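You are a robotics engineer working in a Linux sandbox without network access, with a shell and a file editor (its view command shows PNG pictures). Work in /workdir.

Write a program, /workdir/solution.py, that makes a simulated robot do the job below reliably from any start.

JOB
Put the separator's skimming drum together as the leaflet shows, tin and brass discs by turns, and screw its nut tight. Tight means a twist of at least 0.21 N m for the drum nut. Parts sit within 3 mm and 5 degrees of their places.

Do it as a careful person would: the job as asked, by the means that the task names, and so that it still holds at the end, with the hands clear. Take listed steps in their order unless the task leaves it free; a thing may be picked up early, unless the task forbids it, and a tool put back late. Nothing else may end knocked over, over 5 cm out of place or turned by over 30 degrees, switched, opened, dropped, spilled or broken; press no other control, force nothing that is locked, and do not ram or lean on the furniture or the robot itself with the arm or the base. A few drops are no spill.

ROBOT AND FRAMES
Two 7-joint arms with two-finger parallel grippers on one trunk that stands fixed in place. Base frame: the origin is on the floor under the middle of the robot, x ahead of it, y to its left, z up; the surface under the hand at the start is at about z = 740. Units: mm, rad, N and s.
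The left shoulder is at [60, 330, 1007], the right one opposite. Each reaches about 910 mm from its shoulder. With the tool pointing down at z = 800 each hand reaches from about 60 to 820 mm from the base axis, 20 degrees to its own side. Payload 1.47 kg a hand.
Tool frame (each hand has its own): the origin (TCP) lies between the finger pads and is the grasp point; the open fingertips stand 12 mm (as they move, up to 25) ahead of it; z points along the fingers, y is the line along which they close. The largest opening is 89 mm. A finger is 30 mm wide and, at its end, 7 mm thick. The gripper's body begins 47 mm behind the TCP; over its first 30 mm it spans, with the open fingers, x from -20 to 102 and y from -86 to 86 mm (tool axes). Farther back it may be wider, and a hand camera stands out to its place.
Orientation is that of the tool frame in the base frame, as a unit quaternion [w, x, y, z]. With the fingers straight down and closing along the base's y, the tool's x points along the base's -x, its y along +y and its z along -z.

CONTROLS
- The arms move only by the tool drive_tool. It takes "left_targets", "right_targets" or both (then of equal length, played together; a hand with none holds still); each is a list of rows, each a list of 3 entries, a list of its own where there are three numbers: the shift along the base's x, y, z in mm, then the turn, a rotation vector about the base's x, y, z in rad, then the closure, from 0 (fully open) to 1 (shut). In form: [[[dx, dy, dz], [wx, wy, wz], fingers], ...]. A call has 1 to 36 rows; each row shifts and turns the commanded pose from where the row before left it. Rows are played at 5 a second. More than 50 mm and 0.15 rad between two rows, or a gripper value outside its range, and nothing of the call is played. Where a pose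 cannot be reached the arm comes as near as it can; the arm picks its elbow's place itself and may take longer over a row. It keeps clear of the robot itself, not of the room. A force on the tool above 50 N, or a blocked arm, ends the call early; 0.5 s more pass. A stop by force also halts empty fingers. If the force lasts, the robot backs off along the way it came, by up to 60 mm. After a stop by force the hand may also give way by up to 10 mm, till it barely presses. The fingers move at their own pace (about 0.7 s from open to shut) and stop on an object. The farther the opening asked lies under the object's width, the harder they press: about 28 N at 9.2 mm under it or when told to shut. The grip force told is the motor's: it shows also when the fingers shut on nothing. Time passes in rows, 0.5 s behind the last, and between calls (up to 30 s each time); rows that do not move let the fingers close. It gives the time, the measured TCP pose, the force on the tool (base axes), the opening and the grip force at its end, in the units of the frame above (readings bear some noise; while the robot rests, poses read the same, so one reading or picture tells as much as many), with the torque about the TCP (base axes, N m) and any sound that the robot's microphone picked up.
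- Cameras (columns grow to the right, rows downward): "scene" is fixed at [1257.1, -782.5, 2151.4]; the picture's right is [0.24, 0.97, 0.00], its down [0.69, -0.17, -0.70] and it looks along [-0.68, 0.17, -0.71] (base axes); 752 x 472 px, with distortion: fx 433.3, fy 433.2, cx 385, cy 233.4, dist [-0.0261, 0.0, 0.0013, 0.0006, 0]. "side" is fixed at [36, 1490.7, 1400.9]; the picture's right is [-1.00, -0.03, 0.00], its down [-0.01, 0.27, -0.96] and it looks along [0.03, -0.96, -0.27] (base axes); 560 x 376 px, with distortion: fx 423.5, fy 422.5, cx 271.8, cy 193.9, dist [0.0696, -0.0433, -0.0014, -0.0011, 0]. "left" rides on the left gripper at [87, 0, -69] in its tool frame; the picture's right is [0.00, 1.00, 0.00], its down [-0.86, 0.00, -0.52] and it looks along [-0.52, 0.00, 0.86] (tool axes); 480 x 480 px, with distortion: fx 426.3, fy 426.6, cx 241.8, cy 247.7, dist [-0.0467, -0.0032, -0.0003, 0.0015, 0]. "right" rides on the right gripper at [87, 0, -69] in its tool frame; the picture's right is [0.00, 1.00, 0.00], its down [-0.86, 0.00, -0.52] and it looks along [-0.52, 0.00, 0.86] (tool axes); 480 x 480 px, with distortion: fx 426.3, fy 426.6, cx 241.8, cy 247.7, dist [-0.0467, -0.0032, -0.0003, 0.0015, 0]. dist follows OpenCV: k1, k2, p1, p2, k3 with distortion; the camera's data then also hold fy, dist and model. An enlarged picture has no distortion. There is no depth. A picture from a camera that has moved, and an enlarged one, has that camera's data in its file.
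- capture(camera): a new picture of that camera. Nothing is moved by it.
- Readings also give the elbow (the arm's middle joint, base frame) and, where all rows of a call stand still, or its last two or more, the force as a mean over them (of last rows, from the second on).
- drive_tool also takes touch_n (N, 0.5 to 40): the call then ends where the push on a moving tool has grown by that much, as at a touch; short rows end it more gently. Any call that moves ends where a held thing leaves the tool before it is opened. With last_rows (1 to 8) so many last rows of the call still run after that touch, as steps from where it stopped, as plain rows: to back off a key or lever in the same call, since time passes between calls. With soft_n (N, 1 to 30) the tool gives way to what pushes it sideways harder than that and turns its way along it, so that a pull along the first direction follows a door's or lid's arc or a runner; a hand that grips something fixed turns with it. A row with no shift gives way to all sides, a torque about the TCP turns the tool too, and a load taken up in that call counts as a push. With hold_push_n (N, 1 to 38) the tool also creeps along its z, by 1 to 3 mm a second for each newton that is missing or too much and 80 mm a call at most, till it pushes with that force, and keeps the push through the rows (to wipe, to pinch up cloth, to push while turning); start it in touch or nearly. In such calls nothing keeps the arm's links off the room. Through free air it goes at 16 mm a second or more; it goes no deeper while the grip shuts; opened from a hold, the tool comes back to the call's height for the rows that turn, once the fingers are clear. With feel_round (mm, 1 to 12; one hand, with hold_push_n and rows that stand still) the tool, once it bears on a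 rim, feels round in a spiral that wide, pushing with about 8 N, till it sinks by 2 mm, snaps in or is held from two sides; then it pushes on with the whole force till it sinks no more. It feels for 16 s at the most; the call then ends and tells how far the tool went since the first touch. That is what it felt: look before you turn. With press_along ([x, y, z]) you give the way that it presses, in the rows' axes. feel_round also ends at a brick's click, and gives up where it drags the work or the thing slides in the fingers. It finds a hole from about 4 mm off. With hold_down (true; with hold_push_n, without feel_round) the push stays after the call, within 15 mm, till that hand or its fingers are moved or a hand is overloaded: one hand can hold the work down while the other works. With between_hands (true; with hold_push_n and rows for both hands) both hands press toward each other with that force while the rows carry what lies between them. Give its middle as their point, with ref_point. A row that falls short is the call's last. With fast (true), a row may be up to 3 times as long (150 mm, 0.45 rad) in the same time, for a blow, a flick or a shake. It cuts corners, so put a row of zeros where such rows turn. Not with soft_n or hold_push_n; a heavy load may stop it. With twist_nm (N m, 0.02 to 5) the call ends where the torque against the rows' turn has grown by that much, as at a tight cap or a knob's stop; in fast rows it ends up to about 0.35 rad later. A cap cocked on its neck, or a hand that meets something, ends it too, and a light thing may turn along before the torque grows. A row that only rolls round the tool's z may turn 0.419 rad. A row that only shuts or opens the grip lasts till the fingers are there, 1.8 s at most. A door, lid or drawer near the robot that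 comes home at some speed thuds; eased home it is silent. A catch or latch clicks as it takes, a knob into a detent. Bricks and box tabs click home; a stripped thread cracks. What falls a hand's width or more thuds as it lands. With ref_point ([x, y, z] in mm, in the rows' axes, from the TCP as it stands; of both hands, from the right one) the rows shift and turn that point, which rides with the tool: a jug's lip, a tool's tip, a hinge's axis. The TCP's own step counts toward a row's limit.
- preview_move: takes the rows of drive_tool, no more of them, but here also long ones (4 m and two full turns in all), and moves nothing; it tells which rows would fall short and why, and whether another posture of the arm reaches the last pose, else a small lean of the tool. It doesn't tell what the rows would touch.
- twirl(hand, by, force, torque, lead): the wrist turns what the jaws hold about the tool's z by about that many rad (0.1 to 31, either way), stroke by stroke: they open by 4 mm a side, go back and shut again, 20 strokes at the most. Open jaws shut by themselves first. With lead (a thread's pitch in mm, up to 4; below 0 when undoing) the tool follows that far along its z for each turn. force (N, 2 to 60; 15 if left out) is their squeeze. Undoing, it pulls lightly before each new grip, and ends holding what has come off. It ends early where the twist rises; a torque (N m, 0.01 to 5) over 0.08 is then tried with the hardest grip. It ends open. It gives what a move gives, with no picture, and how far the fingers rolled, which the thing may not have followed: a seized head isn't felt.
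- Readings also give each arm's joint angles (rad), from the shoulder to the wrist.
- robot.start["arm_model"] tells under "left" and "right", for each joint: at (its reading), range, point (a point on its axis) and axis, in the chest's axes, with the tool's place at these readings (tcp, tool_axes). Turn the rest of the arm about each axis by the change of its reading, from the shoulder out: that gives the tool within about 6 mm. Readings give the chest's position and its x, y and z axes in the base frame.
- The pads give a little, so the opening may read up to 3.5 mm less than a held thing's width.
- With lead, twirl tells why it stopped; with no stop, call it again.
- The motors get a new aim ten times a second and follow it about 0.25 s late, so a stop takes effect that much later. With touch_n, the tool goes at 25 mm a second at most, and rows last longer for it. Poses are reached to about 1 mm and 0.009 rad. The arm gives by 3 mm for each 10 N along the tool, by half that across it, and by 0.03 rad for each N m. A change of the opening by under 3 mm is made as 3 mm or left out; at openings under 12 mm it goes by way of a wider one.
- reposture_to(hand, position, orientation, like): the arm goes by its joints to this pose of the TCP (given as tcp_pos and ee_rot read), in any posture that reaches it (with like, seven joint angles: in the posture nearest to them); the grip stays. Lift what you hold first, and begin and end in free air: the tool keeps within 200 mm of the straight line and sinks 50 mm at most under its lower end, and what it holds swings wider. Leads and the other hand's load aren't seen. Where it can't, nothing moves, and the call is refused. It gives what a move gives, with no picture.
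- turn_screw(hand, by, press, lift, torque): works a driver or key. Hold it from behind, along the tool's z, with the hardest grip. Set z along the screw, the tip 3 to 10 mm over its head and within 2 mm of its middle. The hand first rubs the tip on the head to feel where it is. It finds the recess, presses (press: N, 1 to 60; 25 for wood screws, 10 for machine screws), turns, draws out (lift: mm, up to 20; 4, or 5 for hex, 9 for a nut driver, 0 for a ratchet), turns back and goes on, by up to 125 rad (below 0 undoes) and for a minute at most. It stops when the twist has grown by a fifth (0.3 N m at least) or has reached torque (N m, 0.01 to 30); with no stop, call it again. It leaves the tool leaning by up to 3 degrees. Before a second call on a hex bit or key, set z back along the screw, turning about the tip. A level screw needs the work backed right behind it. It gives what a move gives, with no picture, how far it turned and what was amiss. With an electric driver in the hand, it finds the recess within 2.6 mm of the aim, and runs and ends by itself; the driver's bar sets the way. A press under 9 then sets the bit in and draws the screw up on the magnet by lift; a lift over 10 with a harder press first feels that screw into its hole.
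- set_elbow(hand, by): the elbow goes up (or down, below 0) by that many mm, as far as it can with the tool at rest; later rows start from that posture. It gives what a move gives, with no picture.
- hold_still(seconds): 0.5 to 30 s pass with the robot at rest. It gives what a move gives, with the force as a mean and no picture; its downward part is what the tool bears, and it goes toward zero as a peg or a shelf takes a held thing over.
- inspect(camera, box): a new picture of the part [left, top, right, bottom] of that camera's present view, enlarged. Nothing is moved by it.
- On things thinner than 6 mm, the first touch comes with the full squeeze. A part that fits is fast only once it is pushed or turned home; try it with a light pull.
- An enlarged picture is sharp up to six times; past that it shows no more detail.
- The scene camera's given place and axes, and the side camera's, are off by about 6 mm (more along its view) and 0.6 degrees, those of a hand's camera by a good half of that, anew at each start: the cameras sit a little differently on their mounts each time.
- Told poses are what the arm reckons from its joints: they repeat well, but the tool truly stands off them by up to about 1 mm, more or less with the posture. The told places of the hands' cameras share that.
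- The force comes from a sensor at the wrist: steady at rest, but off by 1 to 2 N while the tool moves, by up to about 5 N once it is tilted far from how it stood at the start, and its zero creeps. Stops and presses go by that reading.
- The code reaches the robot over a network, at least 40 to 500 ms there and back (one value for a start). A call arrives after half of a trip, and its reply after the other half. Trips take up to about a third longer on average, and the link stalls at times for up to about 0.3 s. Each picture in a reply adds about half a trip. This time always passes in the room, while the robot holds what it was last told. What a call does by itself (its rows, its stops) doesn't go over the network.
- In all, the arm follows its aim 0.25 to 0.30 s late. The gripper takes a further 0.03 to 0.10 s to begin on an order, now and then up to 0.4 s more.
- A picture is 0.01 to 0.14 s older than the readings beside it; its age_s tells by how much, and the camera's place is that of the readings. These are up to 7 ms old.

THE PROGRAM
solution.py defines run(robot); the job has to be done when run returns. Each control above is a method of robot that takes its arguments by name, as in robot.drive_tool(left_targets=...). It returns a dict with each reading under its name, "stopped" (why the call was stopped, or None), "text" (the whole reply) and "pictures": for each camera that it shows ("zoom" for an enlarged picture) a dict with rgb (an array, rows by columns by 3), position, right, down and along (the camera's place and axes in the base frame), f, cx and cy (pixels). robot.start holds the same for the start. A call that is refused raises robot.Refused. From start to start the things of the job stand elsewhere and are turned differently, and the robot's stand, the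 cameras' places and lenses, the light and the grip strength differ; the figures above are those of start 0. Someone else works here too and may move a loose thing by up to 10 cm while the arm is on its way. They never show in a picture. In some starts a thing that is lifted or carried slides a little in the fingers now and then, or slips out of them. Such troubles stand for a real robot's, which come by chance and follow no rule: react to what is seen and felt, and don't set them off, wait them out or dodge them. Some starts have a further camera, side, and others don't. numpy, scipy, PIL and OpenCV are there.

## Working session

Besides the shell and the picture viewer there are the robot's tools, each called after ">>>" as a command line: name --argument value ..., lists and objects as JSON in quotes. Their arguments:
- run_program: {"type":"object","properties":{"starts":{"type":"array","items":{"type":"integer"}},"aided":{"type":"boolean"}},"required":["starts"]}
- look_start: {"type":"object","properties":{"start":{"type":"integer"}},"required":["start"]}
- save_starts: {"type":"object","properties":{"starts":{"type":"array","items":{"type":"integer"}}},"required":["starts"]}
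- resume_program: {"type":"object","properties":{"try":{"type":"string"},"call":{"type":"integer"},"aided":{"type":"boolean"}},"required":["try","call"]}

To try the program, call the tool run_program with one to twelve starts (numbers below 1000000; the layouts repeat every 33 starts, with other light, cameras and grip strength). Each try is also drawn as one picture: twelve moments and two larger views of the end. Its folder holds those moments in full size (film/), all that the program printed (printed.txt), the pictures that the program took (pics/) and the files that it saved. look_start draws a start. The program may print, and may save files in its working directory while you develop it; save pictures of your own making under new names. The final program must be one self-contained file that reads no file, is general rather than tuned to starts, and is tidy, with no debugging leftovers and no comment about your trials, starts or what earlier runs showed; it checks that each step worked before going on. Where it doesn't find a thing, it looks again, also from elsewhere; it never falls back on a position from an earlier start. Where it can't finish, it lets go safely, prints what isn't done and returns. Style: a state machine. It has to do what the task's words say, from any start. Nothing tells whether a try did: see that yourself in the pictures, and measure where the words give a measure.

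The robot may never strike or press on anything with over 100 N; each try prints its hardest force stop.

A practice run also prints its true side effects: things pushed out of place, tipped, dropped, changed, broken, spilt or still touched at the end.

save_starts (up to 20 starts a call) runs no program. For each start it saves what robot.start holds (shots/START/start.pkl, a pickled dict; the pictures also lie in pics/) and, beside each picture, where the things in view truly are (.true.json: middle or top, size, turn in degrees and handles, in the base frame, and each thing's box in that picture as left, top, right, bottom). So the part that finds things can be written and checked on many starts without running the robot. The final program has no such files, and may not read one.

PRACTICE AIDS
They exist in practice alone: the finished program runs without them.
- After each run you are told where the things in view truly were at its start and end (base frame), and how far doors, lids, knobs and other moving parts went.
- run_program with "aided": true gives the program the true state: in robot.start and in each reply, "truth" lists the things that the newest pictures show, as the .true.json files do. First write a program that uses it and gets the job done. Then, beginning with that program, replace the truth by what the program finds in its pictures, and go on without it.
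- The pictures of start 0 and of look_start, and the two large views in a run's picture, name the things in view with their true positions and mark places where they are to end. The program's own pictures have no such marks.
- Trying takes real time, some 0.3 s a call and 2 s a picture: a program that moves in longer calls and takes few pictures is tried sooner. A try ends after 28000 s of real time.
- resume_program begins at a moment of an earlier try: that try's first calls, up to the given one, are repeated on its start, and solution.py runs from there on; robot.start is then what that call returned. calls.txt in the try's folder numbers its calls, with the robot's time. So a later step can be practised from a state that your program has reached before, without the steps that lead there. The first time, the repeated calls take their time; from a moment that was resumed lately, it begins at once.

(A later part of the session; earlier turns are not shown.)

```bash
cd /workdir; cat > /tmp/a.py <<'E'
import pickle, json, glob, numpy as np
for i in range(40):
    s=pickle.load(open(f'shots/{i}/start.pkl','rb'))
    th={}
    for f in glob.glob(f'shots/{i}/pics/*.true.json'):
        for t in json.load(open(f))['things']:
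            th[(t['name'],tuple(t.get('centre',t.get('top',[]))))]=t
    foot=[k for k in th if k[0]=='drum foot']
    fc=np.array(foot[0][1]) if foot else np.zeros(3)
    print('---',i,s['left_tcp_pos'],s['right_tcp_pos'],list(s['pictures']), 'foot',fc, th[foot[0]]['yaw'] if foot else None)
    out=[]
    for k in sorted(th):
        t=th[k]
        if k[0]=='drum foot': continue
        if 'size' in t and any(w in k[0] for w in ['disc','drum','ring','board']):
            d=np.array(k[1])-[fc[0],fc[1],0]
            out.append(f"{k[0].split()[0][:3] if 'drum' not in k[0] else k[0].split()[1]}({d[0]:.0f},{d[1]:.0f},{d[2]:.0f};{t['yaw']:.0f}{'' if not t['tilt'] else 't'+str(t['tilt'])})")
        else: out.append(f"[{k[0]} {k[1]}]")
    print('    ',' '.join(out))
E
python3 /tmp/a.py
```

```text
--- 0 [366.5, 137.6, 1116.3] [466.2, -264.8, 1028.4] ['scene', 'right', 'left', 'side'] foot [600.  10. 800.] -90.0
     bra(-45,-205,775;-90) bra(-45,-115,775;-90) bra(40,-115,775;-90) div(40,-205,779;-90) hood(130,-120,781;-90) nut(165,-29,758;151) dry(40,0,763;-90) sea(130,120,762;-90) tin(-45,115,775;-90) tin(-45,205,775;-90) tin(40,115,775;-90) tin(40,205,775;-90)
--- 1 [388.9, 45.7, 1092.4] [386.2, -254.8, 1059.8] ['scene', 'right', 'left', 'side'] foot [600. -90. 800.] -90.0
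     bra(-45,-205,775;-90) bra(-45,-115,775;-90) bra(40,-115,775;-90) div(40,-205,779;-90) hood(160,-125,781;-107) nut(125,0,758;-90) dry(40,0,763;-90) sea(130,120,762;-90) tin(-45,115,775;-90) tin(-45,205,775;-90) tin(40,115,775;-90) tin(40,205,775;-90)
--- 2 [377.2, 574.5, 1070.2] [429.7, -259.3, 1082.3] ['scene', 'right', 'left', 'side'] foot [600.  10. 800.] -90.0
     bra(-45,-205,775;-90) bra(-45,-115,775;-90) bra(40,-115,775;-90) div(40,-205,779;-90) hood(130,-94,781;-56) nut(172,30,758;51) sea(130,120,762;-90) tin(-45,115,775;-90) tin(-45,205,775;-90) tin(40,115,775;-90) tin(40,205,775;-90)
--- 3 [457.3, 71.7, 1037.7] [439.1, -245.6, 1082.6] ['scene', 'right', 'left', 'side'] foot [600. -40. 800.] -90.0
     bra(-45,-205,775;-90) bra(-45,-115,775;-90) bra(40,-115,775;-90) div(40,-205,779;-90) hood(148,-87,781;95) nut(164,4,758;-62) dry(40,0,763;-90) sea(130,120,762;-90) tin(-45,115,775;-90) tin(-45,205,775;-90) tin(40,115,775;-90) tin(40,205,775;-90)
--- 4 [469.4, 644.3, 1009.7] [425.9, -182.3, 1069.2] ['scene', 'right', 'left', 'side'] foot [600.  10. 800.] -90.0
     bra(-45,-205,775;-90) bra(-45,-115,775;-90) bra(40,-115,775;-90) div(40,-205,779;-90) hood(157,-165,781;-106) nut(167,20,758;-73) dry(40,0,763;-90) [key dish (765.0, 740.0, 856.0)] sea(130,120,762;-90) [shoe brush (712.0, 758.0, 752.0)] [shoe brush drawer (709.0, 755.0, 739.0)] tin(-45,115,775;-90) tin(-45,205,775;-90) tin(40,115,775;-90) tin(40,205,775;-90)
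--- 5 [435.8, 155.4, 1042.5] [421.9, -188.8, 1061.8] ['scene', 'right', 'left', 'side'] foot [600.  60. 800.] -90.0
     bra(-45,-205,775;-90) bra(-45,-115,775;-90) bra(40,-115,775;-90) div(40,-205,779;-90) hood(137,-139,781;-80) nut(175,-48,758;-38) dry(40,0,763;-90) sea(130,120,762;-90) tin(-45,115,775;-90) tin(-45,205,775;-90) tin(40,115,775;-90) tin(40,205,775;-90)
--- 6 [433.2, 163.3, 1015.5] [402.9, -228.1, 1036.0] ['scene', 'right', 'left', 'side'] foot [600.  10. 800.] -90.0
     bra(-45,-205,775;-90) bra(-45,-115,775;-90) bra(40,-115,775;-90) div(40,-205,779;-90) hood(136,-189,781;150) nut(164,-34,758;-123) dry(40,0,763;-90) sea(130,120,762;-90) tin(-45,115,775;-90) tin(-45,205,775;-90) tin(40,115,775;-90) tin(40,205,775;-90)
--- 7 [431.5, 165.1, 1012.8] [416.4, -280.5, 1118.4] ['scene', 'right', 'left', 'side'] foot [600.  10. 800.] -90.0
     bra(-45,-205,775;-90) bra(-45,-115,775;-90) bra(40,-115,775;-90) div(40,-205,779;-90) hood(157,-170,781;-55) nut(172,-39,758;-86) dry(40,0,763;-90) sea(130,120,762;-90) tin(-45,115,775;-90) tin(-45,205,775;-90) tin(40,115,775;-90) tin(40,205,775;-90)
--- 8 [448.7, 669.4, 1058.4] [482.9, -228.2, 1009.4] ['scene', 'right', 'left', 'side'] foot [600.  60. 800.] -90.0
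     bra(-45,-205,775;-90) bra(-45,-115,775;-90) bra(40,-115,775;-90) div(40,-205,779;-90) hood(143,-150,781;-7) nut(170,-43,758;76) dry(40,0,763;-90) [key dish (765.0, 790.0, 856.0)] sea(130,120,762;-90) [shoe brush drawer (709.0, 805.0, 739.0)] tin(-45,115,775;-90) tin(-45,205,775;-90) tin(40,115,775;-90) tin(40,205,775;-90)
--- 9 [404.6, 223.9, 1042.9] [375.7, -109.6, 1084.6] ['scene', 'right', 'left', 'side'] foot [600. 110. 800.] -90.0
     bra(-45,-205,775;-90) bra(-45,-115,775;-90) bra(40,-115,775;-90) div(40,-205,779;-90) hood(159,-156,781;16) nut(175,-49,758;-149) dry(40,0,763;-90) sea(130,120,762;-90) tin(-45,115,775;-90) tin(-45,205,775;-90) tin(40,115,775;-90) tin(40,205,775;-90)
--- 10 [380.6, 92.0, 1115.8] [337.6, -198.9, 1115.9] ['scene', 'right', 'left', 'side'] foot [600.  10. 800.] -90.0
     bra(-45,-205,775;-90) bra(-45,-115,775;-90) bra(40,-115,775;-90) div(40,-205,779;-90) hood(151,-177,781;-174) nut(169,-20,758;-67) sea(130,120,762;-90) tin(-45,115,775;-90) tin(-45,205,775;-90) tin(40,115,775;-90) tin(40,205,775;-90)
--- 11 [417.6, 200.5, 1092.7] [403.6, -225.9, 1074.2] ['scene', 'right', 'left', 'side'] foot [600.  60. 800.] -90.0
     bra(-45,-205,775;-90) bra(-45,-115,775;-90) bra(40,-115,775;-90) div(40,-205,779;-90) hood(122,-158,781;104) nut(156,48,758;49) dry(40,0,763;-90) sea(130,120,762;-90) tin(-45,115,775;-90) tin(-45,205,775;-90) tin(40,115,775;-90) tin(40,205,775;-90)
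--- 12 [451.5, 102.9, 1055.2] [385.5, -255.7, 1096.6] ['scene', 'right', 'left', 'side'] foot [600.  10. 800.] -90.0
     bra(-45,-205,775;-90) bra(-45,-115,775;-90) bra(40,-115,775;-90) div(40,-205,779;-90) hood(124,-217,781;-66) nut(125,0,758;-90) dry(40,0,763;-90) sea(130,120,762;-90) tin(-45,115,775;-90) tin(-45,205,775;-90) tin(40,115,775;-90) tin(40,205,775;-90)
--- 13 [417.7, 198.9, 1073.2] [422.9, -187.4, 1063.9] ['scene', 'right', 'left', 'side'] foot [600.  60. 800.] -90.0
     bra(-45,-205,775;-90) bra(-45,-115,775;-90) bra(40,-115,775;-90) div(40,-205,779;-90) hood(145,-175,781;-177) nut(163,-1,758;72) dry(40,0,763;-90) sea(130,120,762;-90) tin(-45,115,775;-90) tin(-45,205,775;-90) tin(40,115,775;-90) tin(40,205,775;-90)
--- 14 [448.6, 113.5, 1037.1] [380.5, -262.3, 1088.3] ['scene', 'right', 'left', 'side'] foot [600. -40. 800.] -90.0
     bra(-45,-205,775;-90) bra(-45,-115,775;-90) bra(40,-115,775;-90) div(40,-205,779;-90) hood(157,-143,781;92) nut(168,-21,758;-43) dry(40,0,763;-90) sea(130,120,762;-90) tin(-45,115,775;-90) tin(-45,205,775;-90) tin(40,115,775;-90) tin(40,205,775;-90)
--- 15 [380.6, 89.7, 1117.9] [417.2, -200.9, 1039.6] ['scene', 'right', 'left', 'side'] foot [600.  10. 800.] -90.0
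     bra(-45,-205,775;-90) bra(-45,-115,775;-90) bra(40,-115,775;-90) div(40,-205,779;-90) hood(130,-120,781;-90) nut(125,0,758;-90) dry(40,0,763;-90) sea(130,120,762;-90) tin(-45,115,775;-90) tin(-45,205,775;-90) tin(40,115,775;-90) tin(40,205,775;-90)
--- 16 [450.3, 106.6, 1051.6] [404.8, -224.9, 1028.1] ['scene', 'right', 'left', 'side'] foot [600.  10. 800.] -90.0
     bra(-45,-205,775;-90) bra(-45,-115,775;-90) bra(40,-115,775;-90) div(40,-205,779;-90) hood(127,-205,781;108) nut(154,4,758;-170) dry(40,0,763;-90) sea(130,120,762;-90) tin(-45,115,775;-90) tin(-45,205,775;-90) tin(40,115,775;-90) tin(40,205,775;-90)
--- 17 [443.7, 675.2, 1014.7] [430.0, -171.4, 1077.4] ['scene', 'right', 'left', 'side'] foot [600.  60. 800.] -90.0
     bra(-45,-205,775;-90) bra(-45,-115,775;-90) bra(40,-115,775;-90) div(40,-205,779;-90) hood(130,-120,781;-90) nut(151,20,758;0) [key dish (765.0, 790.0, 856.0)] sea(130,120,762;-90) [shoe brush (712.0, 808.0, 752.0)] [shoe brush drawer (709.0, 805.0, 739.0)] tin(-45,115,775;-90) tin(-45,205,775;-90) tin(40,115,775;-90) tin(40,205,775;-90)
--- 18 [376.6, 106.6, 1098.5] [390.8, -247.5, 1065.7] ['scene', 'right', 'left', 'side'] foot [600.  10. 800.] -90.0
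     bra(-45,-205,775;-90) bra(-45,-115,775;-90) bra(40,-115,775;-90) div(40,-205,779;-90) hood(130,-159,781;-70) nut(170,31,758;42) dry(40,0,763;-90) sea(130,120,762;-90) tin(-45,115,775;-90) tin(-45,205,775;-90) tin(40,115,775;-90) tin(40,205,775;-90)
--- 19 [382.5, 84.3, 1118.2] [402.2, -228.7, 1057.0] ['scene', 'right', 'left', 'side'] foot [600.  10. 800.] -90.0
     bra(-45,-205,775;-90) bra(-45,-115,775;-90) bra(40,-115,775;-90) div(40,-205,779;-90) hood(146,-194,781;-80) nut(159,34,758;-24) sea(130,120,762;-90) tin(-45,115,775;-90) tin(-45,205,775;-90) tin(40,115,775;-90) tin(40,205,775;-90)
--- 20 [371.2, 124.1, 1099.4] [359.6, -155.2, 1104.2] ['scene', 'right', 'left', 'side'] foot [600.  60. 800.] -90.0
     bra(-45,-205,775;-90) bra(-45,-115,775;-90) bra(40,-115,775;-90) div(40,-205,779;-90) hood(138,-159,781;-171) nut(125,0,758;-90) dry(40,0,763;-90) sea(130,120,762;-90) tin(-45,115,775;-90) tin(-45,205,775;-90) tin(40,115,775;-90) tin(40,205,775;-90)
--- 21 [431.6, 166.5, 1037.7] [366.7, -137.4, 1084.7] ['scene', 'right', 'left', 'side'] foot [600.  60. 800.] -90.0
     bra(-45,-205,775;-90) bra(-45,-115,775;-90) bra(40,-115,775;-90) div(40,-205,779;-90) hood(130,-120,781;-90) nut(167,54,758;-53) dry(40,0,763;-90) sea(130,120,762;-90) tin(-45,115,775;-90) tin(-45,205,775;-90) tin(40,115,775;-90) tin(40,205,775;-90)
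--- 22 [434.7, 158.7, 1034.0] [411.8, -211.3, 1026.1] ['scene', 'right', 'left', 'side'] foot [600.  10. 800.] -90.0
     bra(-45,-205,775;-90) bra(-45,-115,775;-90) bra(40,-115,775;-90) div(40,-205,779;-90) hood(149,-154,781;110) nut(125,0,758;-90) dry(40,0,763;-90) sea(130,120,762;-90) tin(-45,115,775;-90) tin(-45,205,775;-90) tin(40,115,775;-90) tin(40,205,775;-90)
--- 23 [370.1, 128.1, 1118.1] [401.7, -230.3, 1050.0] ['scene', 'right', 'left', 'side'] foot [600.  10. 800.] -90.0
     bra(-45,-205,775;-90) bra(-45,-115,775;-90) bra(40,-115,775;-90) div(40,-205,779;-90) hood(157,-104,781;61) nut(125,0,758;-90) sea(130,120,762;-90) tin(-45,115,775;-90) tin(-45,205,775;-90) tin(40,115,775;-90) tin(40,205,775;-90)
--- 24 [444.1, 674.8, 988.6] [419.5, -195.6, 1046.5] ['scene', 'right', 'left', 'side'] foot [600.  60. 800.] -90.0
     bra(-45,-205,775;-90) bra(-45,-115,775;-90) bra(40,-115,775;-90) div(40,-205,779;-90) hood(157,-217,781;118) nut(145,23,758;89) [key dish (765.0, 790.0, 856.0)] sea(130,120,762;-90) [shoe brush (712.0, 808.0, 752.0)] [shoe brush drawer (709.0, 805.0, 739.0)] tin(-45,115,775;-90) tin(-45,205,775;-90) tin(40,115,775;-90) tin(40,205,775;-90)
--- 25 [452.6, 220.5, 1040.4] [430.5, -169.1, 1059.9] ['scene', 'right', 'left', 'side'] foot [600.  60. 800.] -90.0
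     bra(-45,-205,775;-90) bra(-45,-115,775;-90) bra(40,-115,775;-90) div(40,-205,779;-90) hood(165,-201,781;173) nut(149,-47,758;108) dry(40,0,763;-90) sea(130,120,762;-90) tin(-45,115,775;-90) tin(-45,205,775;-90) tin(40,115,775;-90) tin(40,205,775;-90)
--- 26 [431.2, 167.4, 1053.5] [355.6, -164.7, 1097.3] ['scene', 'right', 'left', 'side'] foot [600.  10. 800.] -90.0
     bra(-45,-205,775;-90) bra(-45,-115,775;-90) bra(40,-115,775;-90) div(40,-205,779;-90) hood(126,-153,781;-84) nut(155,29,758;-107) dry(40,0,763;-90) sea(130,120,762;-90) tin(-45,115,775;-90) tin(-45,205,775;-90) tin(40,115,775;-90) tin(40,205,775;-90)
--- 27 [380.2, 94.3, 1108.2] [383.8, -260.2, 1118.6] ['scene', 'right', 'left', 'side'] foot [600.  10. 800.] -90.0
     bra(-45,-205,775;-90) bra(-45,-115,775;-90) bra(40,-115,775;-90) div(40,-205,779;-90) hood(160,-135,781;-175) nut(155,-30,758;77) sea(130,120,762;-90) tin(-45,115,775;-90) tin(-45,205,775;-90) tin(40,115,775;-90) tin(40,205,775;-90)
--- 28 [440.0, 143.6, 1050.0] [409.9, -215.2, 1080.7] ['scene', 'right', 'left', 'side'] foot [600.  10. 800.] -90.0
     bra(-45,-205,775;-90) bra(-45,-115,775;-90) bra(40,-115,775;-90) div(40,-205,779;-90) hood(166,-182,781;-78) nut(153,-41,758;-64) dry(40,0,763;-90) sea(130,120,762;-90) tin(-45,115,775;-90) tin(-45,205,775;-90) tin(40,115,775;-90) tin(40,205,775;-90)
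--- 29 [376.7, 574.3, 1098.1] [387.9, -252.9, 1118.7] ['scene', 'right', 'left', 'side'] foot [0. 0. 0.] None
     bra(555,-195,775;-90) bra(555,-105,775;-90) bra(640,-105,775;-90) div(640,-195,779;-90) hood(766,-193,781;-81) nut(773,41,758;40) sea(730,130,762;-90) tin(555,125,775;-90) tin(555,215,775;-90) tin(640,125,775;-90) tin(640,215,775;-90)
--- 30 [372.2, 121.7, 1096.7] [423.9, -185.5, 1049.7] ['scene', 'right', 'left', 'side'] foot [600.  10. 800.] -90.0
     bra(-45,-205,775;-90) bra(-45,-115,775;-90) bra(40,-115,775;-90) div(40,-205,779;-90) hood(164,-149,781;-169) nut(154,-45,758;74) dry(40,0,763;-90) sea(130,120,762;-90) tin(-45,115,775;-90) tin(-45,205,775;-90) tin(40,115,775;-90) tin(40,205,775;-90)
--- 31 [414.5, 204.6, 1038.2] [436.9, -152.4, 1031.2] ['scene', 'right', 'left', 'side'] foot [600. 110. 800.] -90.0
     bra(-45,-205,775;-90) bra(-45,-115,775;-90) bra(40,-115,775;-90) div(40,-205,779;-90) hood(150,-183,781;104) nut(152,-26,758;43) dry(40,0,763;-90) sea(130,120,762;-90) tin(-45,115,775;-90) tin(-45,205,775;-90) tin(40,115,775;-90) tin(40,205,775;-90)
--- 32 [384.1, 76.9, 1098.3] [407.0, -220.5, 1060.5] ['scene', 'right', 'left', 'side'] foot [600.  10. 800.] -90.0
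     bra(-45,-205,775;-90) bra(-45,-115,775;-90) bra(40,-115,775;-90) div(40,-205,779;-90) hood(130,-211,781;-105) nut(144,-56,758;-174) dry(40,0,763;-90) sea(130,120,762;-90) tin(-45,115,775;-90) tin(-45,205,775;-90) tin(40,115,775;-90) tin(40,205,775;-90)
--- 33 [367.6, 135.8, 1105.8] [381.7, -261.1, 1095.6] ['scene', 'right', 'left', 'side'] foot [600.  10. 800.] -90.0
     bra(-45,-205,775;-90) bra(-45,-115,775;-90) bra(40,-115,775;-90) div(40,-205,779;-90) hood(130,-120,781;-90) nut(165,-29,758;151) sea(130,120,762;-90) tin(-45,115,775;-90) tin(-45,205,775;-90) tin(40,115,775;-90) tin(40,205,775;-90)
--- 34 [454.6, 87.3, 1031.8] [348.9, -303.9, 1117.6] ['scene', 'right', 'left', 'side'] foot [600. -90. 800.] -90.0
     bra(-45,-205,775;-90) bra(-45,-115,775;-90) bra(40,-115,775;-90) div(40,-205,779;-90) hood(160,-125,781;-107) nut(125,0,758;-90) dry(40,0,763;-90) sea(130,120,762;-90) tin(-45,115,775;-90) tin(-45,205,775;-90) tin(40,115,775;-90) tin(40,205,775;-90)
--- 35 [438.0, 149.4, 1031.0] [412.7, -209.6, 1071.4] ['scene', 'right', 'left', 'side'] foot [600.  10. 800.] -90.0
     bra(-45,-205,775;-90) bra(-45,-115,775;-90) bra(40,-115,775;-90) div(40,-205,779;-90) hood(130,-94,781;-56) nut(172,30,758;51) dry(40,0,763;-90) sea(130,120,762;-90) tin(-45,115,775;-90) tin(-45,205,775;-90) tin(40,115,775;-90) tin(40,205,775;-90)
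--- 36 [439.8, 143.5, 1017.5] [422.5, -285.5, 1114.2] ['scene', 'right', 'left', 'side'] foot [600. -40. 800.] -90.0
     bra(-45,-205,775;-90) bra(-45,-115,775;-90) bra(40,-115,775;-90) div(40,-205,779;-90) hood(148,-87,781;95) nut(164,4,758;-62) dry(40,0,763;-90) sea(130,120,762;-90) tin(-45,115,775;-90) tin(-45,205,775;-90) tin(40,115,775;-90) tin(40,205,775;-90)
--- 37 [452.8, 95.1, 1036.4] [426.4, -178.9, 1077.7] ['scene', 'right', 'left', 'side'] foot [600.  10. 800.] -90.0
     bra(-45,-205,775;-90) bra(-45,-115,775;-90) bra(40,-115,775;-90) div(40,-205,779;-90) hood(157,-165,781;-106) nut(167,20,758;-73) dry(40,0,763;-90) sea(130,120,762;-90) tin(-45,115,775;-90) tin(-45,205,775;-90) tin(40,115,775;-90) tin(40,205,775;-90)
--- 38 [426.1, 181.4, 1023.8] [432.9, -243.0, 1023.7] ['scene', 'right', 'left', 'side'] foot [600.  60. 800.] -90.0
     bra(-45,-205,775;-90) bra(-45,-115,775;-90) bra(40,-115,775;-90) div(40,-205,779;-90) hood(137,-139,781;-80) nut(175,-48,758;-38) dry(40,0,763;-90) sea(130,120,762;-90) tin(-45,115,775;-90) tin(-45,205,775;-90) tin(40,115,775;-90) tin(40,205,775;-90)
--- 39 [444.7, 128.6, 1016.6] [421.7, -190.6, 1028.1] ['scene', 'right', 'left', 'side'] foot [600.  10. 800.] -90.0
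     bra(-45,-205,775;-90) bra(-45,-115,775;-90) bra(40,-115,775;-90) div(40,-205,779;-90) hood(136,-189,781;150) nut(164,-34,758;-123) dry(40,0,763;-90) sea(130,120,762;-90) tin(-45,115,775;-90) tin(-45,205,775;-90) tin(40,115,775;-90) tin(40,205,775;-90)
```

```bash
cd /workdir; mkdir -p view; cat > /tmp/m.py <<'E'
import cv2, numpy as np, sys
ims=[cv2.imread(f'shots/{i}/pics/000_scene.png') for i in [1,2,3,4,5,6]]
ims=[cv2.resize(i,(752,472)) for i in ims]
cv2.imwrite('view/scenes.png',np.vstack([np.hstack(ims[i:i+2]) for i in (0,2,4)]))
ims=[cv2.imread(f'shots/{i}/pics/000_{c}.png') for i in [1,2,3,4,5,6] for c in ('right','left')]
cv2.imwrite('view/hands.png',np.vstack([np.hstack(ims[i:i+4]) for i in (0,4,8)]))
E
python3 /tmp/m.py
```

```text
(no output)
```

View /workdir/view/scenes.png

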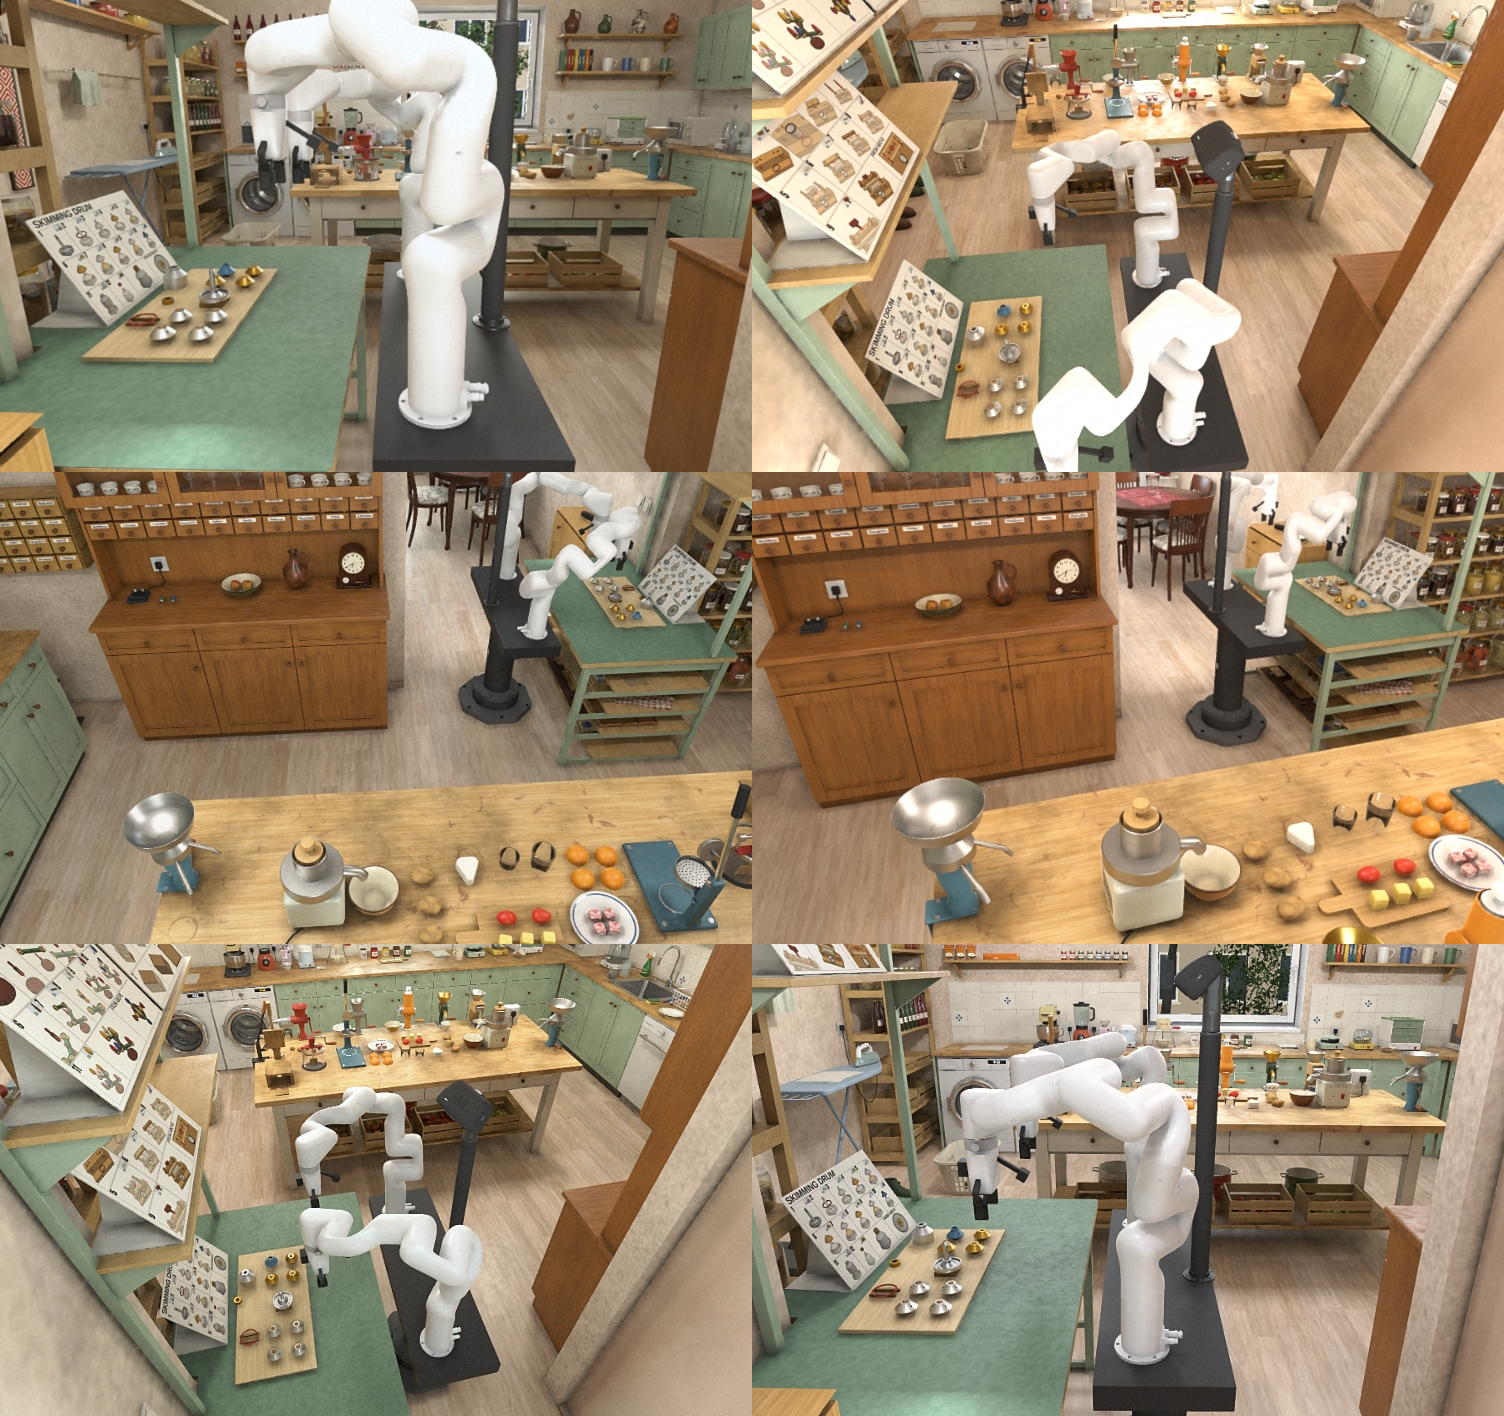

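View /workdir/view/hands.png

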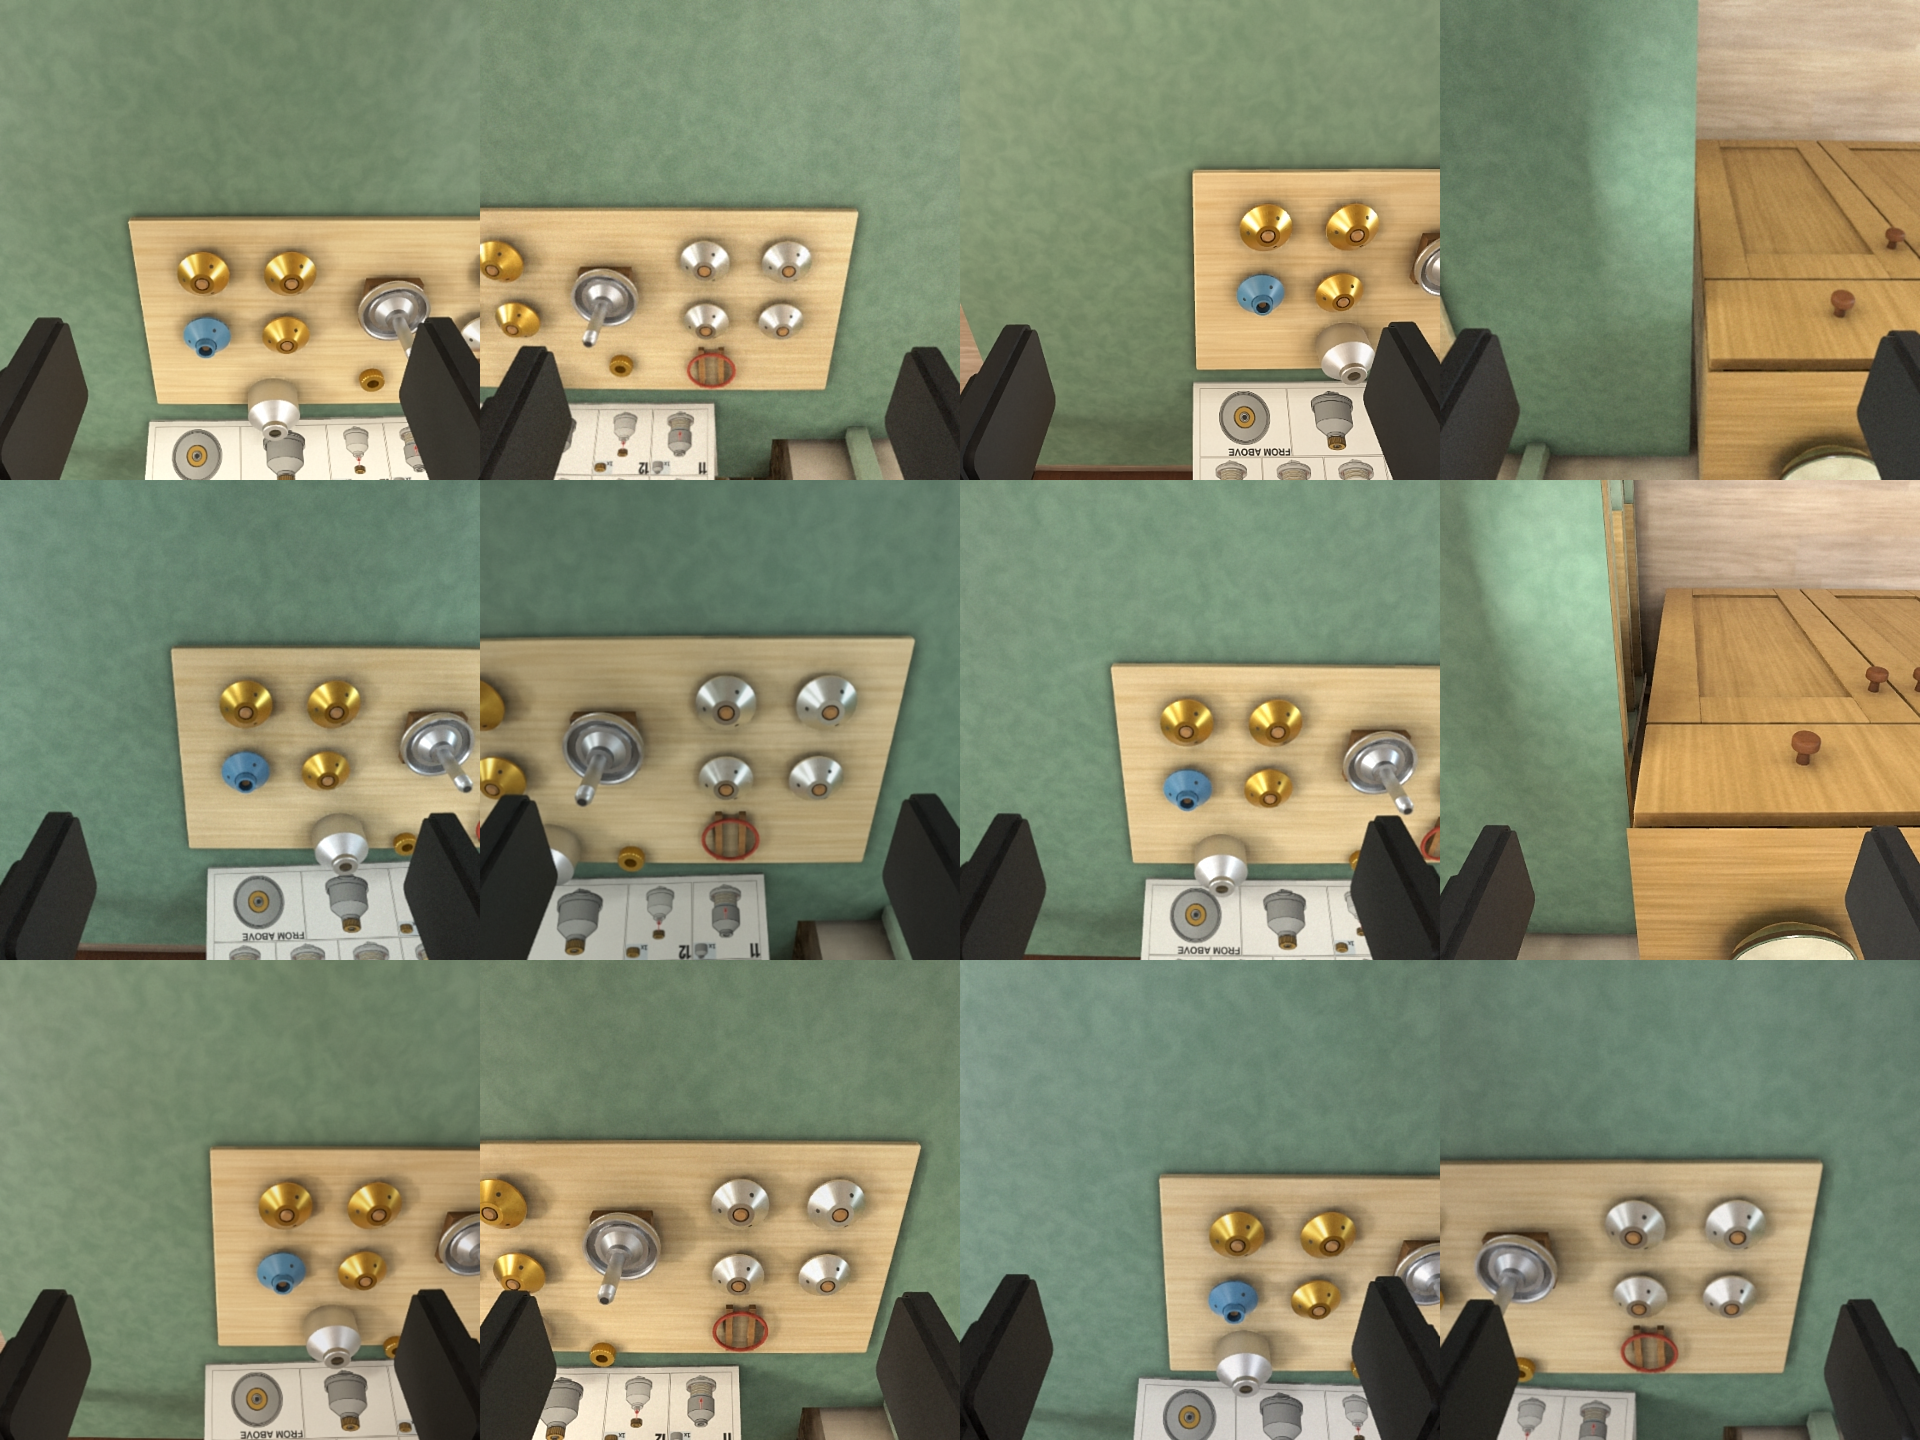

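```bash
cd /workdir; cat > lib.py <<'E'
import numpy as np, math
from scipy.spatial.transform import Rotation as Rot
DOWN=np.array([[-1.,0,0],[0,1,0],[0,0,-1]])
def rz(a): return Rot.from_rotvec([0,0,a]).as_matrix()
def ry(a): return Rot.from_rotvec([0,a,0]).as_matrix()
def rx(a): return Rot.from_rotvec([a,0,0]).as_matrix()
def qmat(q): return Rot.from_quat([q[1],q[2],q[3],q[0]]).as_matrix()
class Arm:
    def __init__(s,robot,hand):
        s.r=robot; s.h=hand; s.last=robot.start; s.g=0.0
    @property
    def p(s): return np.array(s.last[s.h+'_tcp_pos'],float)
    @property
    def R(s): return qmat(s.last[s.h+'_ee_rot'])
    def drive(s,rows,**k):
        s.last=s.r.drive_tool(**{s.h+'_targets':rows},**k); return s.last
    def goto(s,p=None,R=None,g=None,step=40,astep=0.14,**k):
        if g is not None: s.g=g
        d=np.zeros(3) if p is None else np.array(p,float)-s.p
        w=np.zeros(3) if R is None else Rot.from_matrix(R@s.R.T).as_rotvec()
        n=max(1,math.ceil(np.linalg.norm(d)/step),math.ceil(np.linalg.norm(w)/astep))
        rows=[[(d/n).tolist(),(w/n).tolist(),s.g]]*n
        while rows:
            o=s.drive(rows[:36],**k); rows=rows[36:]
            if o['stopped']: break
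        return o
E
cat > explore1.py <<'E'
def run(robot):
    L=Arm(robot,'left'); Rr=Arm(robot,'right')
    Rr.goto([400,-400,1050])
    o=L.goto([640,0,1060],ry(-0.25)@DOWN); print(o['text']); print(o.keys(), o['pictures'].keys())
    o=robot.capture(camera='left'); print(o['text']); print(o.keys())
    for b in ([0,0,480,480],[0,100,240,340],[240,100,480,340],[120,200,360,440]):
        o=robot.inspect(camera='left',box=b); print(o['text'], {k:(v if k!='rgb' else v.shape) for k,v in o['pictures']['zoom'].items()})
E
cat lib.py explore1.py > solution.py
```

```text
(no output)
```

>>> run_program --starts '[0]' --aided true

```text
start 0: the program ran to its end; ended at 7 s after 7 calls; force stops 0; side effects: none; picture: runs/003_start0/film.png
truly, at the start (base frame, mm): sealing ring middle [730.0, 130.0, 762.0], turned -90.0 degrees; tin disc middle [555.0, 125.0, 775.0], turned -90.0 degrees; brass disc middle [555.0, -105.0, 775.0], turned -90.0 degrees; tin disc middle [555.0, 215.0, 775.0], turned -90.0 degrees; brass disc middle [555.0, -195.0, 775.0], turned -90.0 degrees; tin disc middle [640.0, 125.0, 775.0], turned -90.0 degrees; brass disc middle [640.0, -105.0, 775.0], turned -90.0 degrees; tin disc middle [640.0, 215.0, 775.0], turned -90.0 degrees; dividing disc middle [640.0, -195.0, 779.0], turned -90.0 degrees; drum hood middle [730.0, -110.0, 781.0], turned -90.0 degrees; drum nut middle [765.0, -19.0, 758.0], turned 151.0 degrees; drum foot middle [600.0, 10.0, 800.0], turned -90.0 degrees; drying board middle [640.0, 10.0, 763.0], turned -90.0 degrees
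truly, at the end (base frame, mm): sealing ring middle [730.0, 130.0, 762.0], turned -90.0 degrees; tin disc middle [555.0, 125.0, 775.0], turned -90.0 degrees; brass disc middle [555.0, -105.0, 775.0], turned -90.0 degrees; tin disc middle [555.0, 215.0, 775.0], turned -90.0 degrees; brass disc middle [555.0, -195.0, 775.0], turned -90.0 degrees; tin disc middle [640.0, 125.0, 775.0], turned -90.0 degrees; brass disc middle [640.0, -105.0, 775.0], turned -90.0 degrees; tin disc middle [640.0, 215.0, 775.0], turned -90.0 degrees; dividing disc middle [640.0, -195.0, 779.0], turned -90.0 degrees; drum hood middle [730.0, -110.0, 781.0], turned -90.0 degrees; drum nut middle [765.0, -19.0, 758.0], turned 151.0 degrees; drum foot middle [600.0, 10.0, 800.0], turned -90.0 degrees; drying board middle [640.0, 10.0, 763.0], turned -90.0 degrees; skimming drum leaflet middle [909.0, -21.0, 873.0], turned -91.0 degrees
os: [639.5, -1.0, 1061.7]
left_ee_rot: [0.124, -0.001, 0.992, -0.001]
left_force: [-0.3, 0.0, 0.1]
left_wrist_torque: [0.01, -0.04, 0.01]
left_opening: 88.8
left_grip_force: 0.0
left_joint angles: [0.857, 0.567, -0.471, 1.115, 0.138, 1.288, -2.684]
left_elbow: [207.1, 197.2, 1229.1]
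right_tcp_pos: [399.9, -400.3, 1050.3]
right_ee_rot: [0.0, 0.0, 1.0, 0.0]
right_force: [-0.1, 0.0, 0.3]
right_wrist_torque: [0.01, -0.01, 0.0]
right_opening: 88.8
right_grip_force: 0.0
right_joint angles: [1.185, -0.96, -0.883, 2.175, -0.689, 1.674, -2.651]
right_elbow: [14.0, -550.2, 1202.0]
left joints allow a turn about the tool's z of: [0.349, -6.109]
chest position: [-0.1, 0.1, 1006.9]
chest axes: [[1.0, 0.0, 0.0], [0.0, 1.0, 0.0], [0.0, 0.0, 1.0]]
dict_keys(['stopped', 'text', 'time_s', 'left_tcp_pos', 'left_ee_rot', 'left_force', 'left_wrist_torque', 'left_opening', 'left_grip_force', 'left_joint angles', 'left_elbow', 'right_tcp_pos', 'right_ee_rot', 'right_force', 'right_wrist_torque', 'right_opening', 'right_grip_force', 'right_joint angles', 'right_elbow', "left joints allow a turn about the tool's z of", 'chest position', 'chest axes', 'truth', 'pictures']) dict_keys([])
taken
dict_keys(['stopped', 'text', 'taken', 'truth', 'pictures'])
0.97 times; it has an f, cx and cy of its own {'position': array([ 5.3920e+02, -9.0000e-01,  1.1082e+03]), 'right': array([-0.0016,  1.    , -0.003 ]), 'down': array([0.7012, 0.0032, 0.7129]), 'along': array([ 0.7129, -0.0009, -0.7012]), 'f': 411.5, 'cx': 242.7, 'cy': 247.7, 'age_s': 0.036, 'rgb': (480, 480, 3)}
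1.95 times; it has an f, cx and cy of its own {'position': array([ 5.3910e+02, -9.0000e-01,  1.1082e+03]), 'right': array([-0.0015,  1.    , -0.003 ]), 'down': array([0.7012, 0.0032, 0.7129]), 'along': array([ 0.7129, -0.001 , -0.7012]), 'f': 830.9, 'cx': 483.4, 'cy': 295.4, 'age_s': 0.024, 'rgb': (480, 480, 3)}
1.96 times; it has an f, cx and cy of its own {'position': array([ 5.3920e+02, -9.0000e-01,  1.1083e+03]), 'right': array([-0.0016,  1.    , -0.003 ]), 'down': array([0.7012, 0.0032, 0.7129]), 'along': array([ 0.7129, -0.001 , -0.7012]), 'f': 836.7, 'cx': 3.6, 'cy': 295.5, 'age_s': 0.036, 'rgb': (480, 480, 3)}
1.97 times; it has an f, cx and cy of its own {'position': array([ 5.3920e+02, -9.0000e-01,  1.1082e+03]), 'right': array([-0.0016,  1.    , -0.003 ]), 'down': array([0.7012, 0.0032, 0.7129]), 'along': array([ 0.7129, -0.001 , -0.7012]), 'f': 840.6, 'cx': 244.1, 'cy': 94.8, 'age_s': 0.047, 'rgb': (480, 480, 3)}
```

```bash
cd /workdir; ls -R runs/003_start0; cat runs/003_start0/calls.txt
```

```text
runs/003_start0:
calls.txt
film
film.png
pics
printed.txt
solution.py

runs/003_start0/film:
00_0s.png
01_0s.png
02_0s.png
03_5s.png
04_5s.png
05_5s.png
06_5s.png
07_5s.png
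08_5s.png
09_7s.png
10_7s.png
11_7s.png

runs/003_start0/pics:
000_left.json
000_left.png
000_right.json
000_right.png
000_scene.json
000_scene.png
000_side.json
000_side.png
003_left.json
003_left.png
004_zoom.json
004_zoom.png
006_zoom.json
006_zoom.png
007_zoom.json
007_zoom.png
008_zoom.json
008_zoom.png
1 1.5 s drive_tool
2 4.7 s drive_tool
3 4.9 s capture
4 5.3 s inspect
5 5.8 s inspect
6 6.2 s inspect
7 6.6 s inspect
```

View /workdir/runs/003_start0/pics/003_left.png

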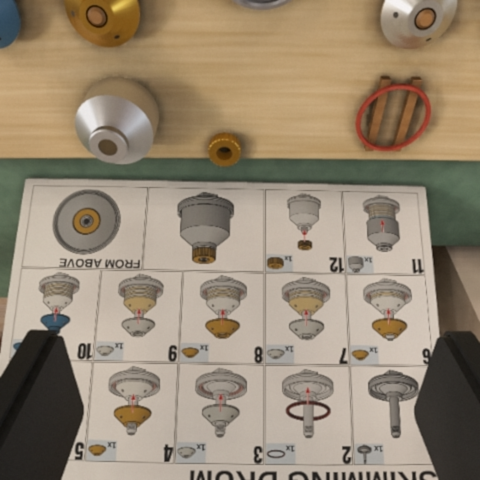

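View /workdir/runs/003_start0/film.png

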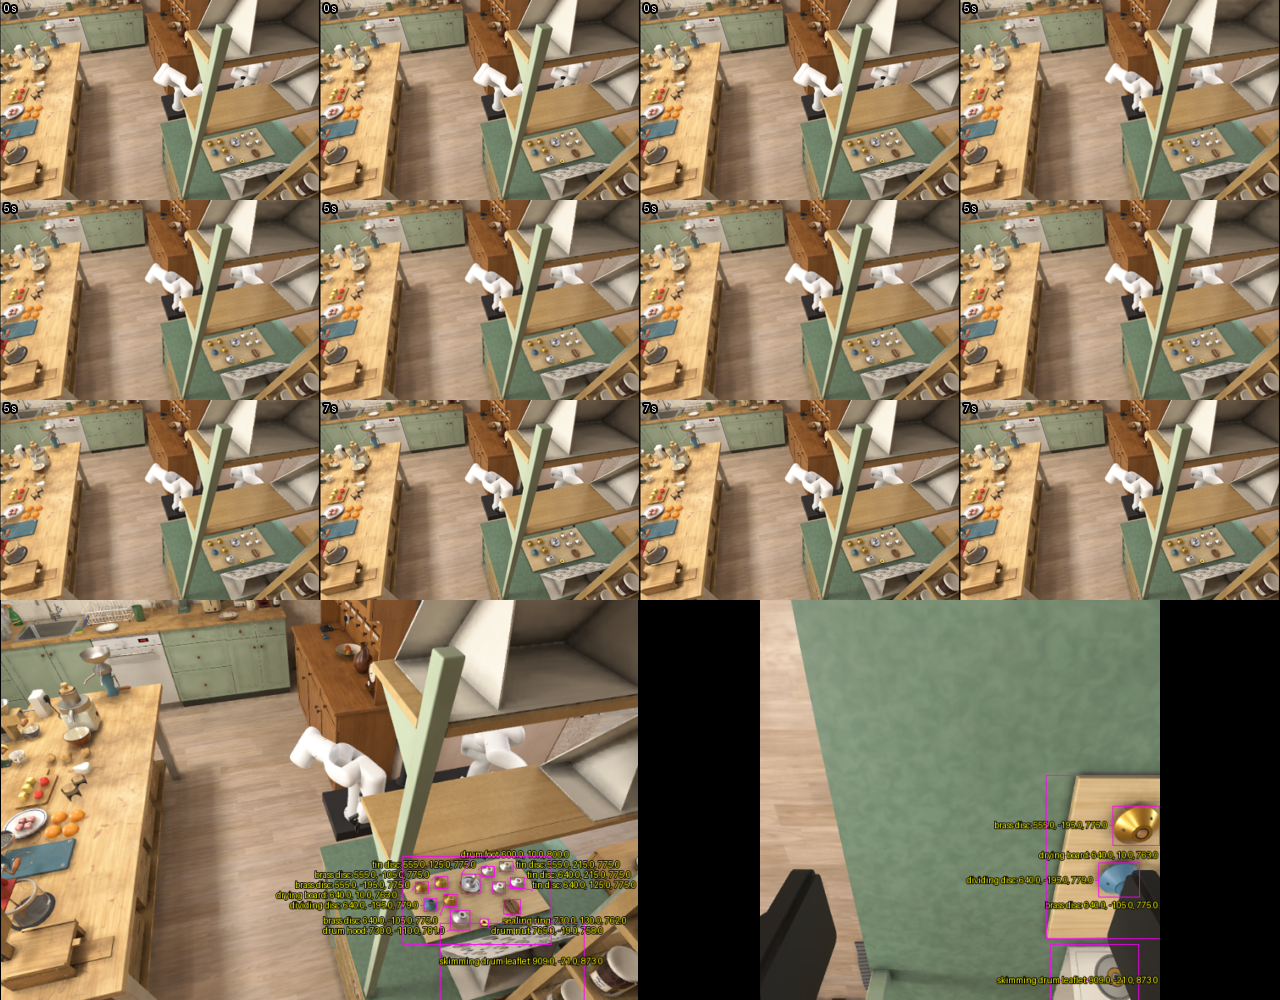

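```bash
cd /workdir; cat >> lib.py <<'E'
def project(pic,P):
    d=np.asarray(P,float)-pic['position']
    z=d@pic['along']; x=d@pic['right']/z; y=d@pic['down']/z
    if 'dist' in pic:
        k1,k2,p1,p2,k3=pic['dist']; r2=x*x+y*y; k=1+k1*r2+k2*r2*r2+k3*r2**3
        x,y=x*k+2*p1*x*y+p2*(r2+2*x*x), y*k+p1*(r2+2*y*y)+2*p2*x*y
    return np.stack([pic['f']*x+pic['cx'],pic.get('fy',pic['f'])*y+pic['cy']],-1)
CAMP=np.array([87,0,-69.]); CAMA=np.array([-0.518,0,0.855])
E
cat > explore2.py <<'E'
from PIL import Image
def run(robot):
    L=Arm(robot,'left'); Rr=Arm(robot,'right')
    def save(o,n,k='zoom'): Image.fromarray(o['pictures'][k]['rgb'][::-1,::-1]).save(n+'.png')
    Rr.goto([400,-400,1050])
    o=L.goto([660,-20,1040],ry(-0.45)@DOWN)
    pic=robot.capture(camera='left'); save(pic,'leaf','left')
    i=0
    for y in (30,170,310):
      for x in (20,170,310):
        o=robot.inspect(camera='left',box=[x,y,x+160,y+160]); save(o,f'leaf{i}'); i+=1
    def view(name,P,R,dist,half):
        P=np.array(P,float)
        L.goto(P-dist*(R@CAMA)-R@CAMP,R)
        pic=robot.capture(camera='left')['pictures']['left']
        u=project(pic,P); h=half*426/dist
        o=robot.inspect(camera='left',box=[int(u[0]-h),int(u[1]-h),int(u[0]+h),int(u[1]+h)]); save(o,name)
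    L.goto([500,0,1000],DOWN)
    Rv=ry(0.5)@DOWN
    view('foot_top',[600,10,790],Rv,230,50)
    view('tin_top',[555,125,775],Rv,220,35)
    view('ring_top',[730,130,762],ry(0.3)@DOWN,220,50)
    view('nut_top',[765,-19,758],ry(0.3)@DOWN,240,25)
    view('hood_top',[730,-110,781],ry(0.3)@DOWN,240,50)
    view('div_top',[640,-195,779],ry(0.3)@DOWN,240,35)
    L.goto([500,0,1000],DOWN)
    Rs=ry(-0.75)@DOWN
    view('foot_side',[600,10,800],Rs,260,60)
    view('tin_side',[555,125,775],Rs,260,35)
    view('brass_side',[555,-105,775],Rs,260,35)
    Rs=ry(-0.55)@DOWN
    view('div_side',[640,-195,779],Rs,300,40)
    view('hood_side',[730,-110,781],Rs,380,50)
    view('nut_side',[765,-19,758],Rs,380,25)
    view('ring_side',[730,130,762],Rs,380,50)
E
cat lib.py explore2.py > solution.py
```

```text
(no output)
```

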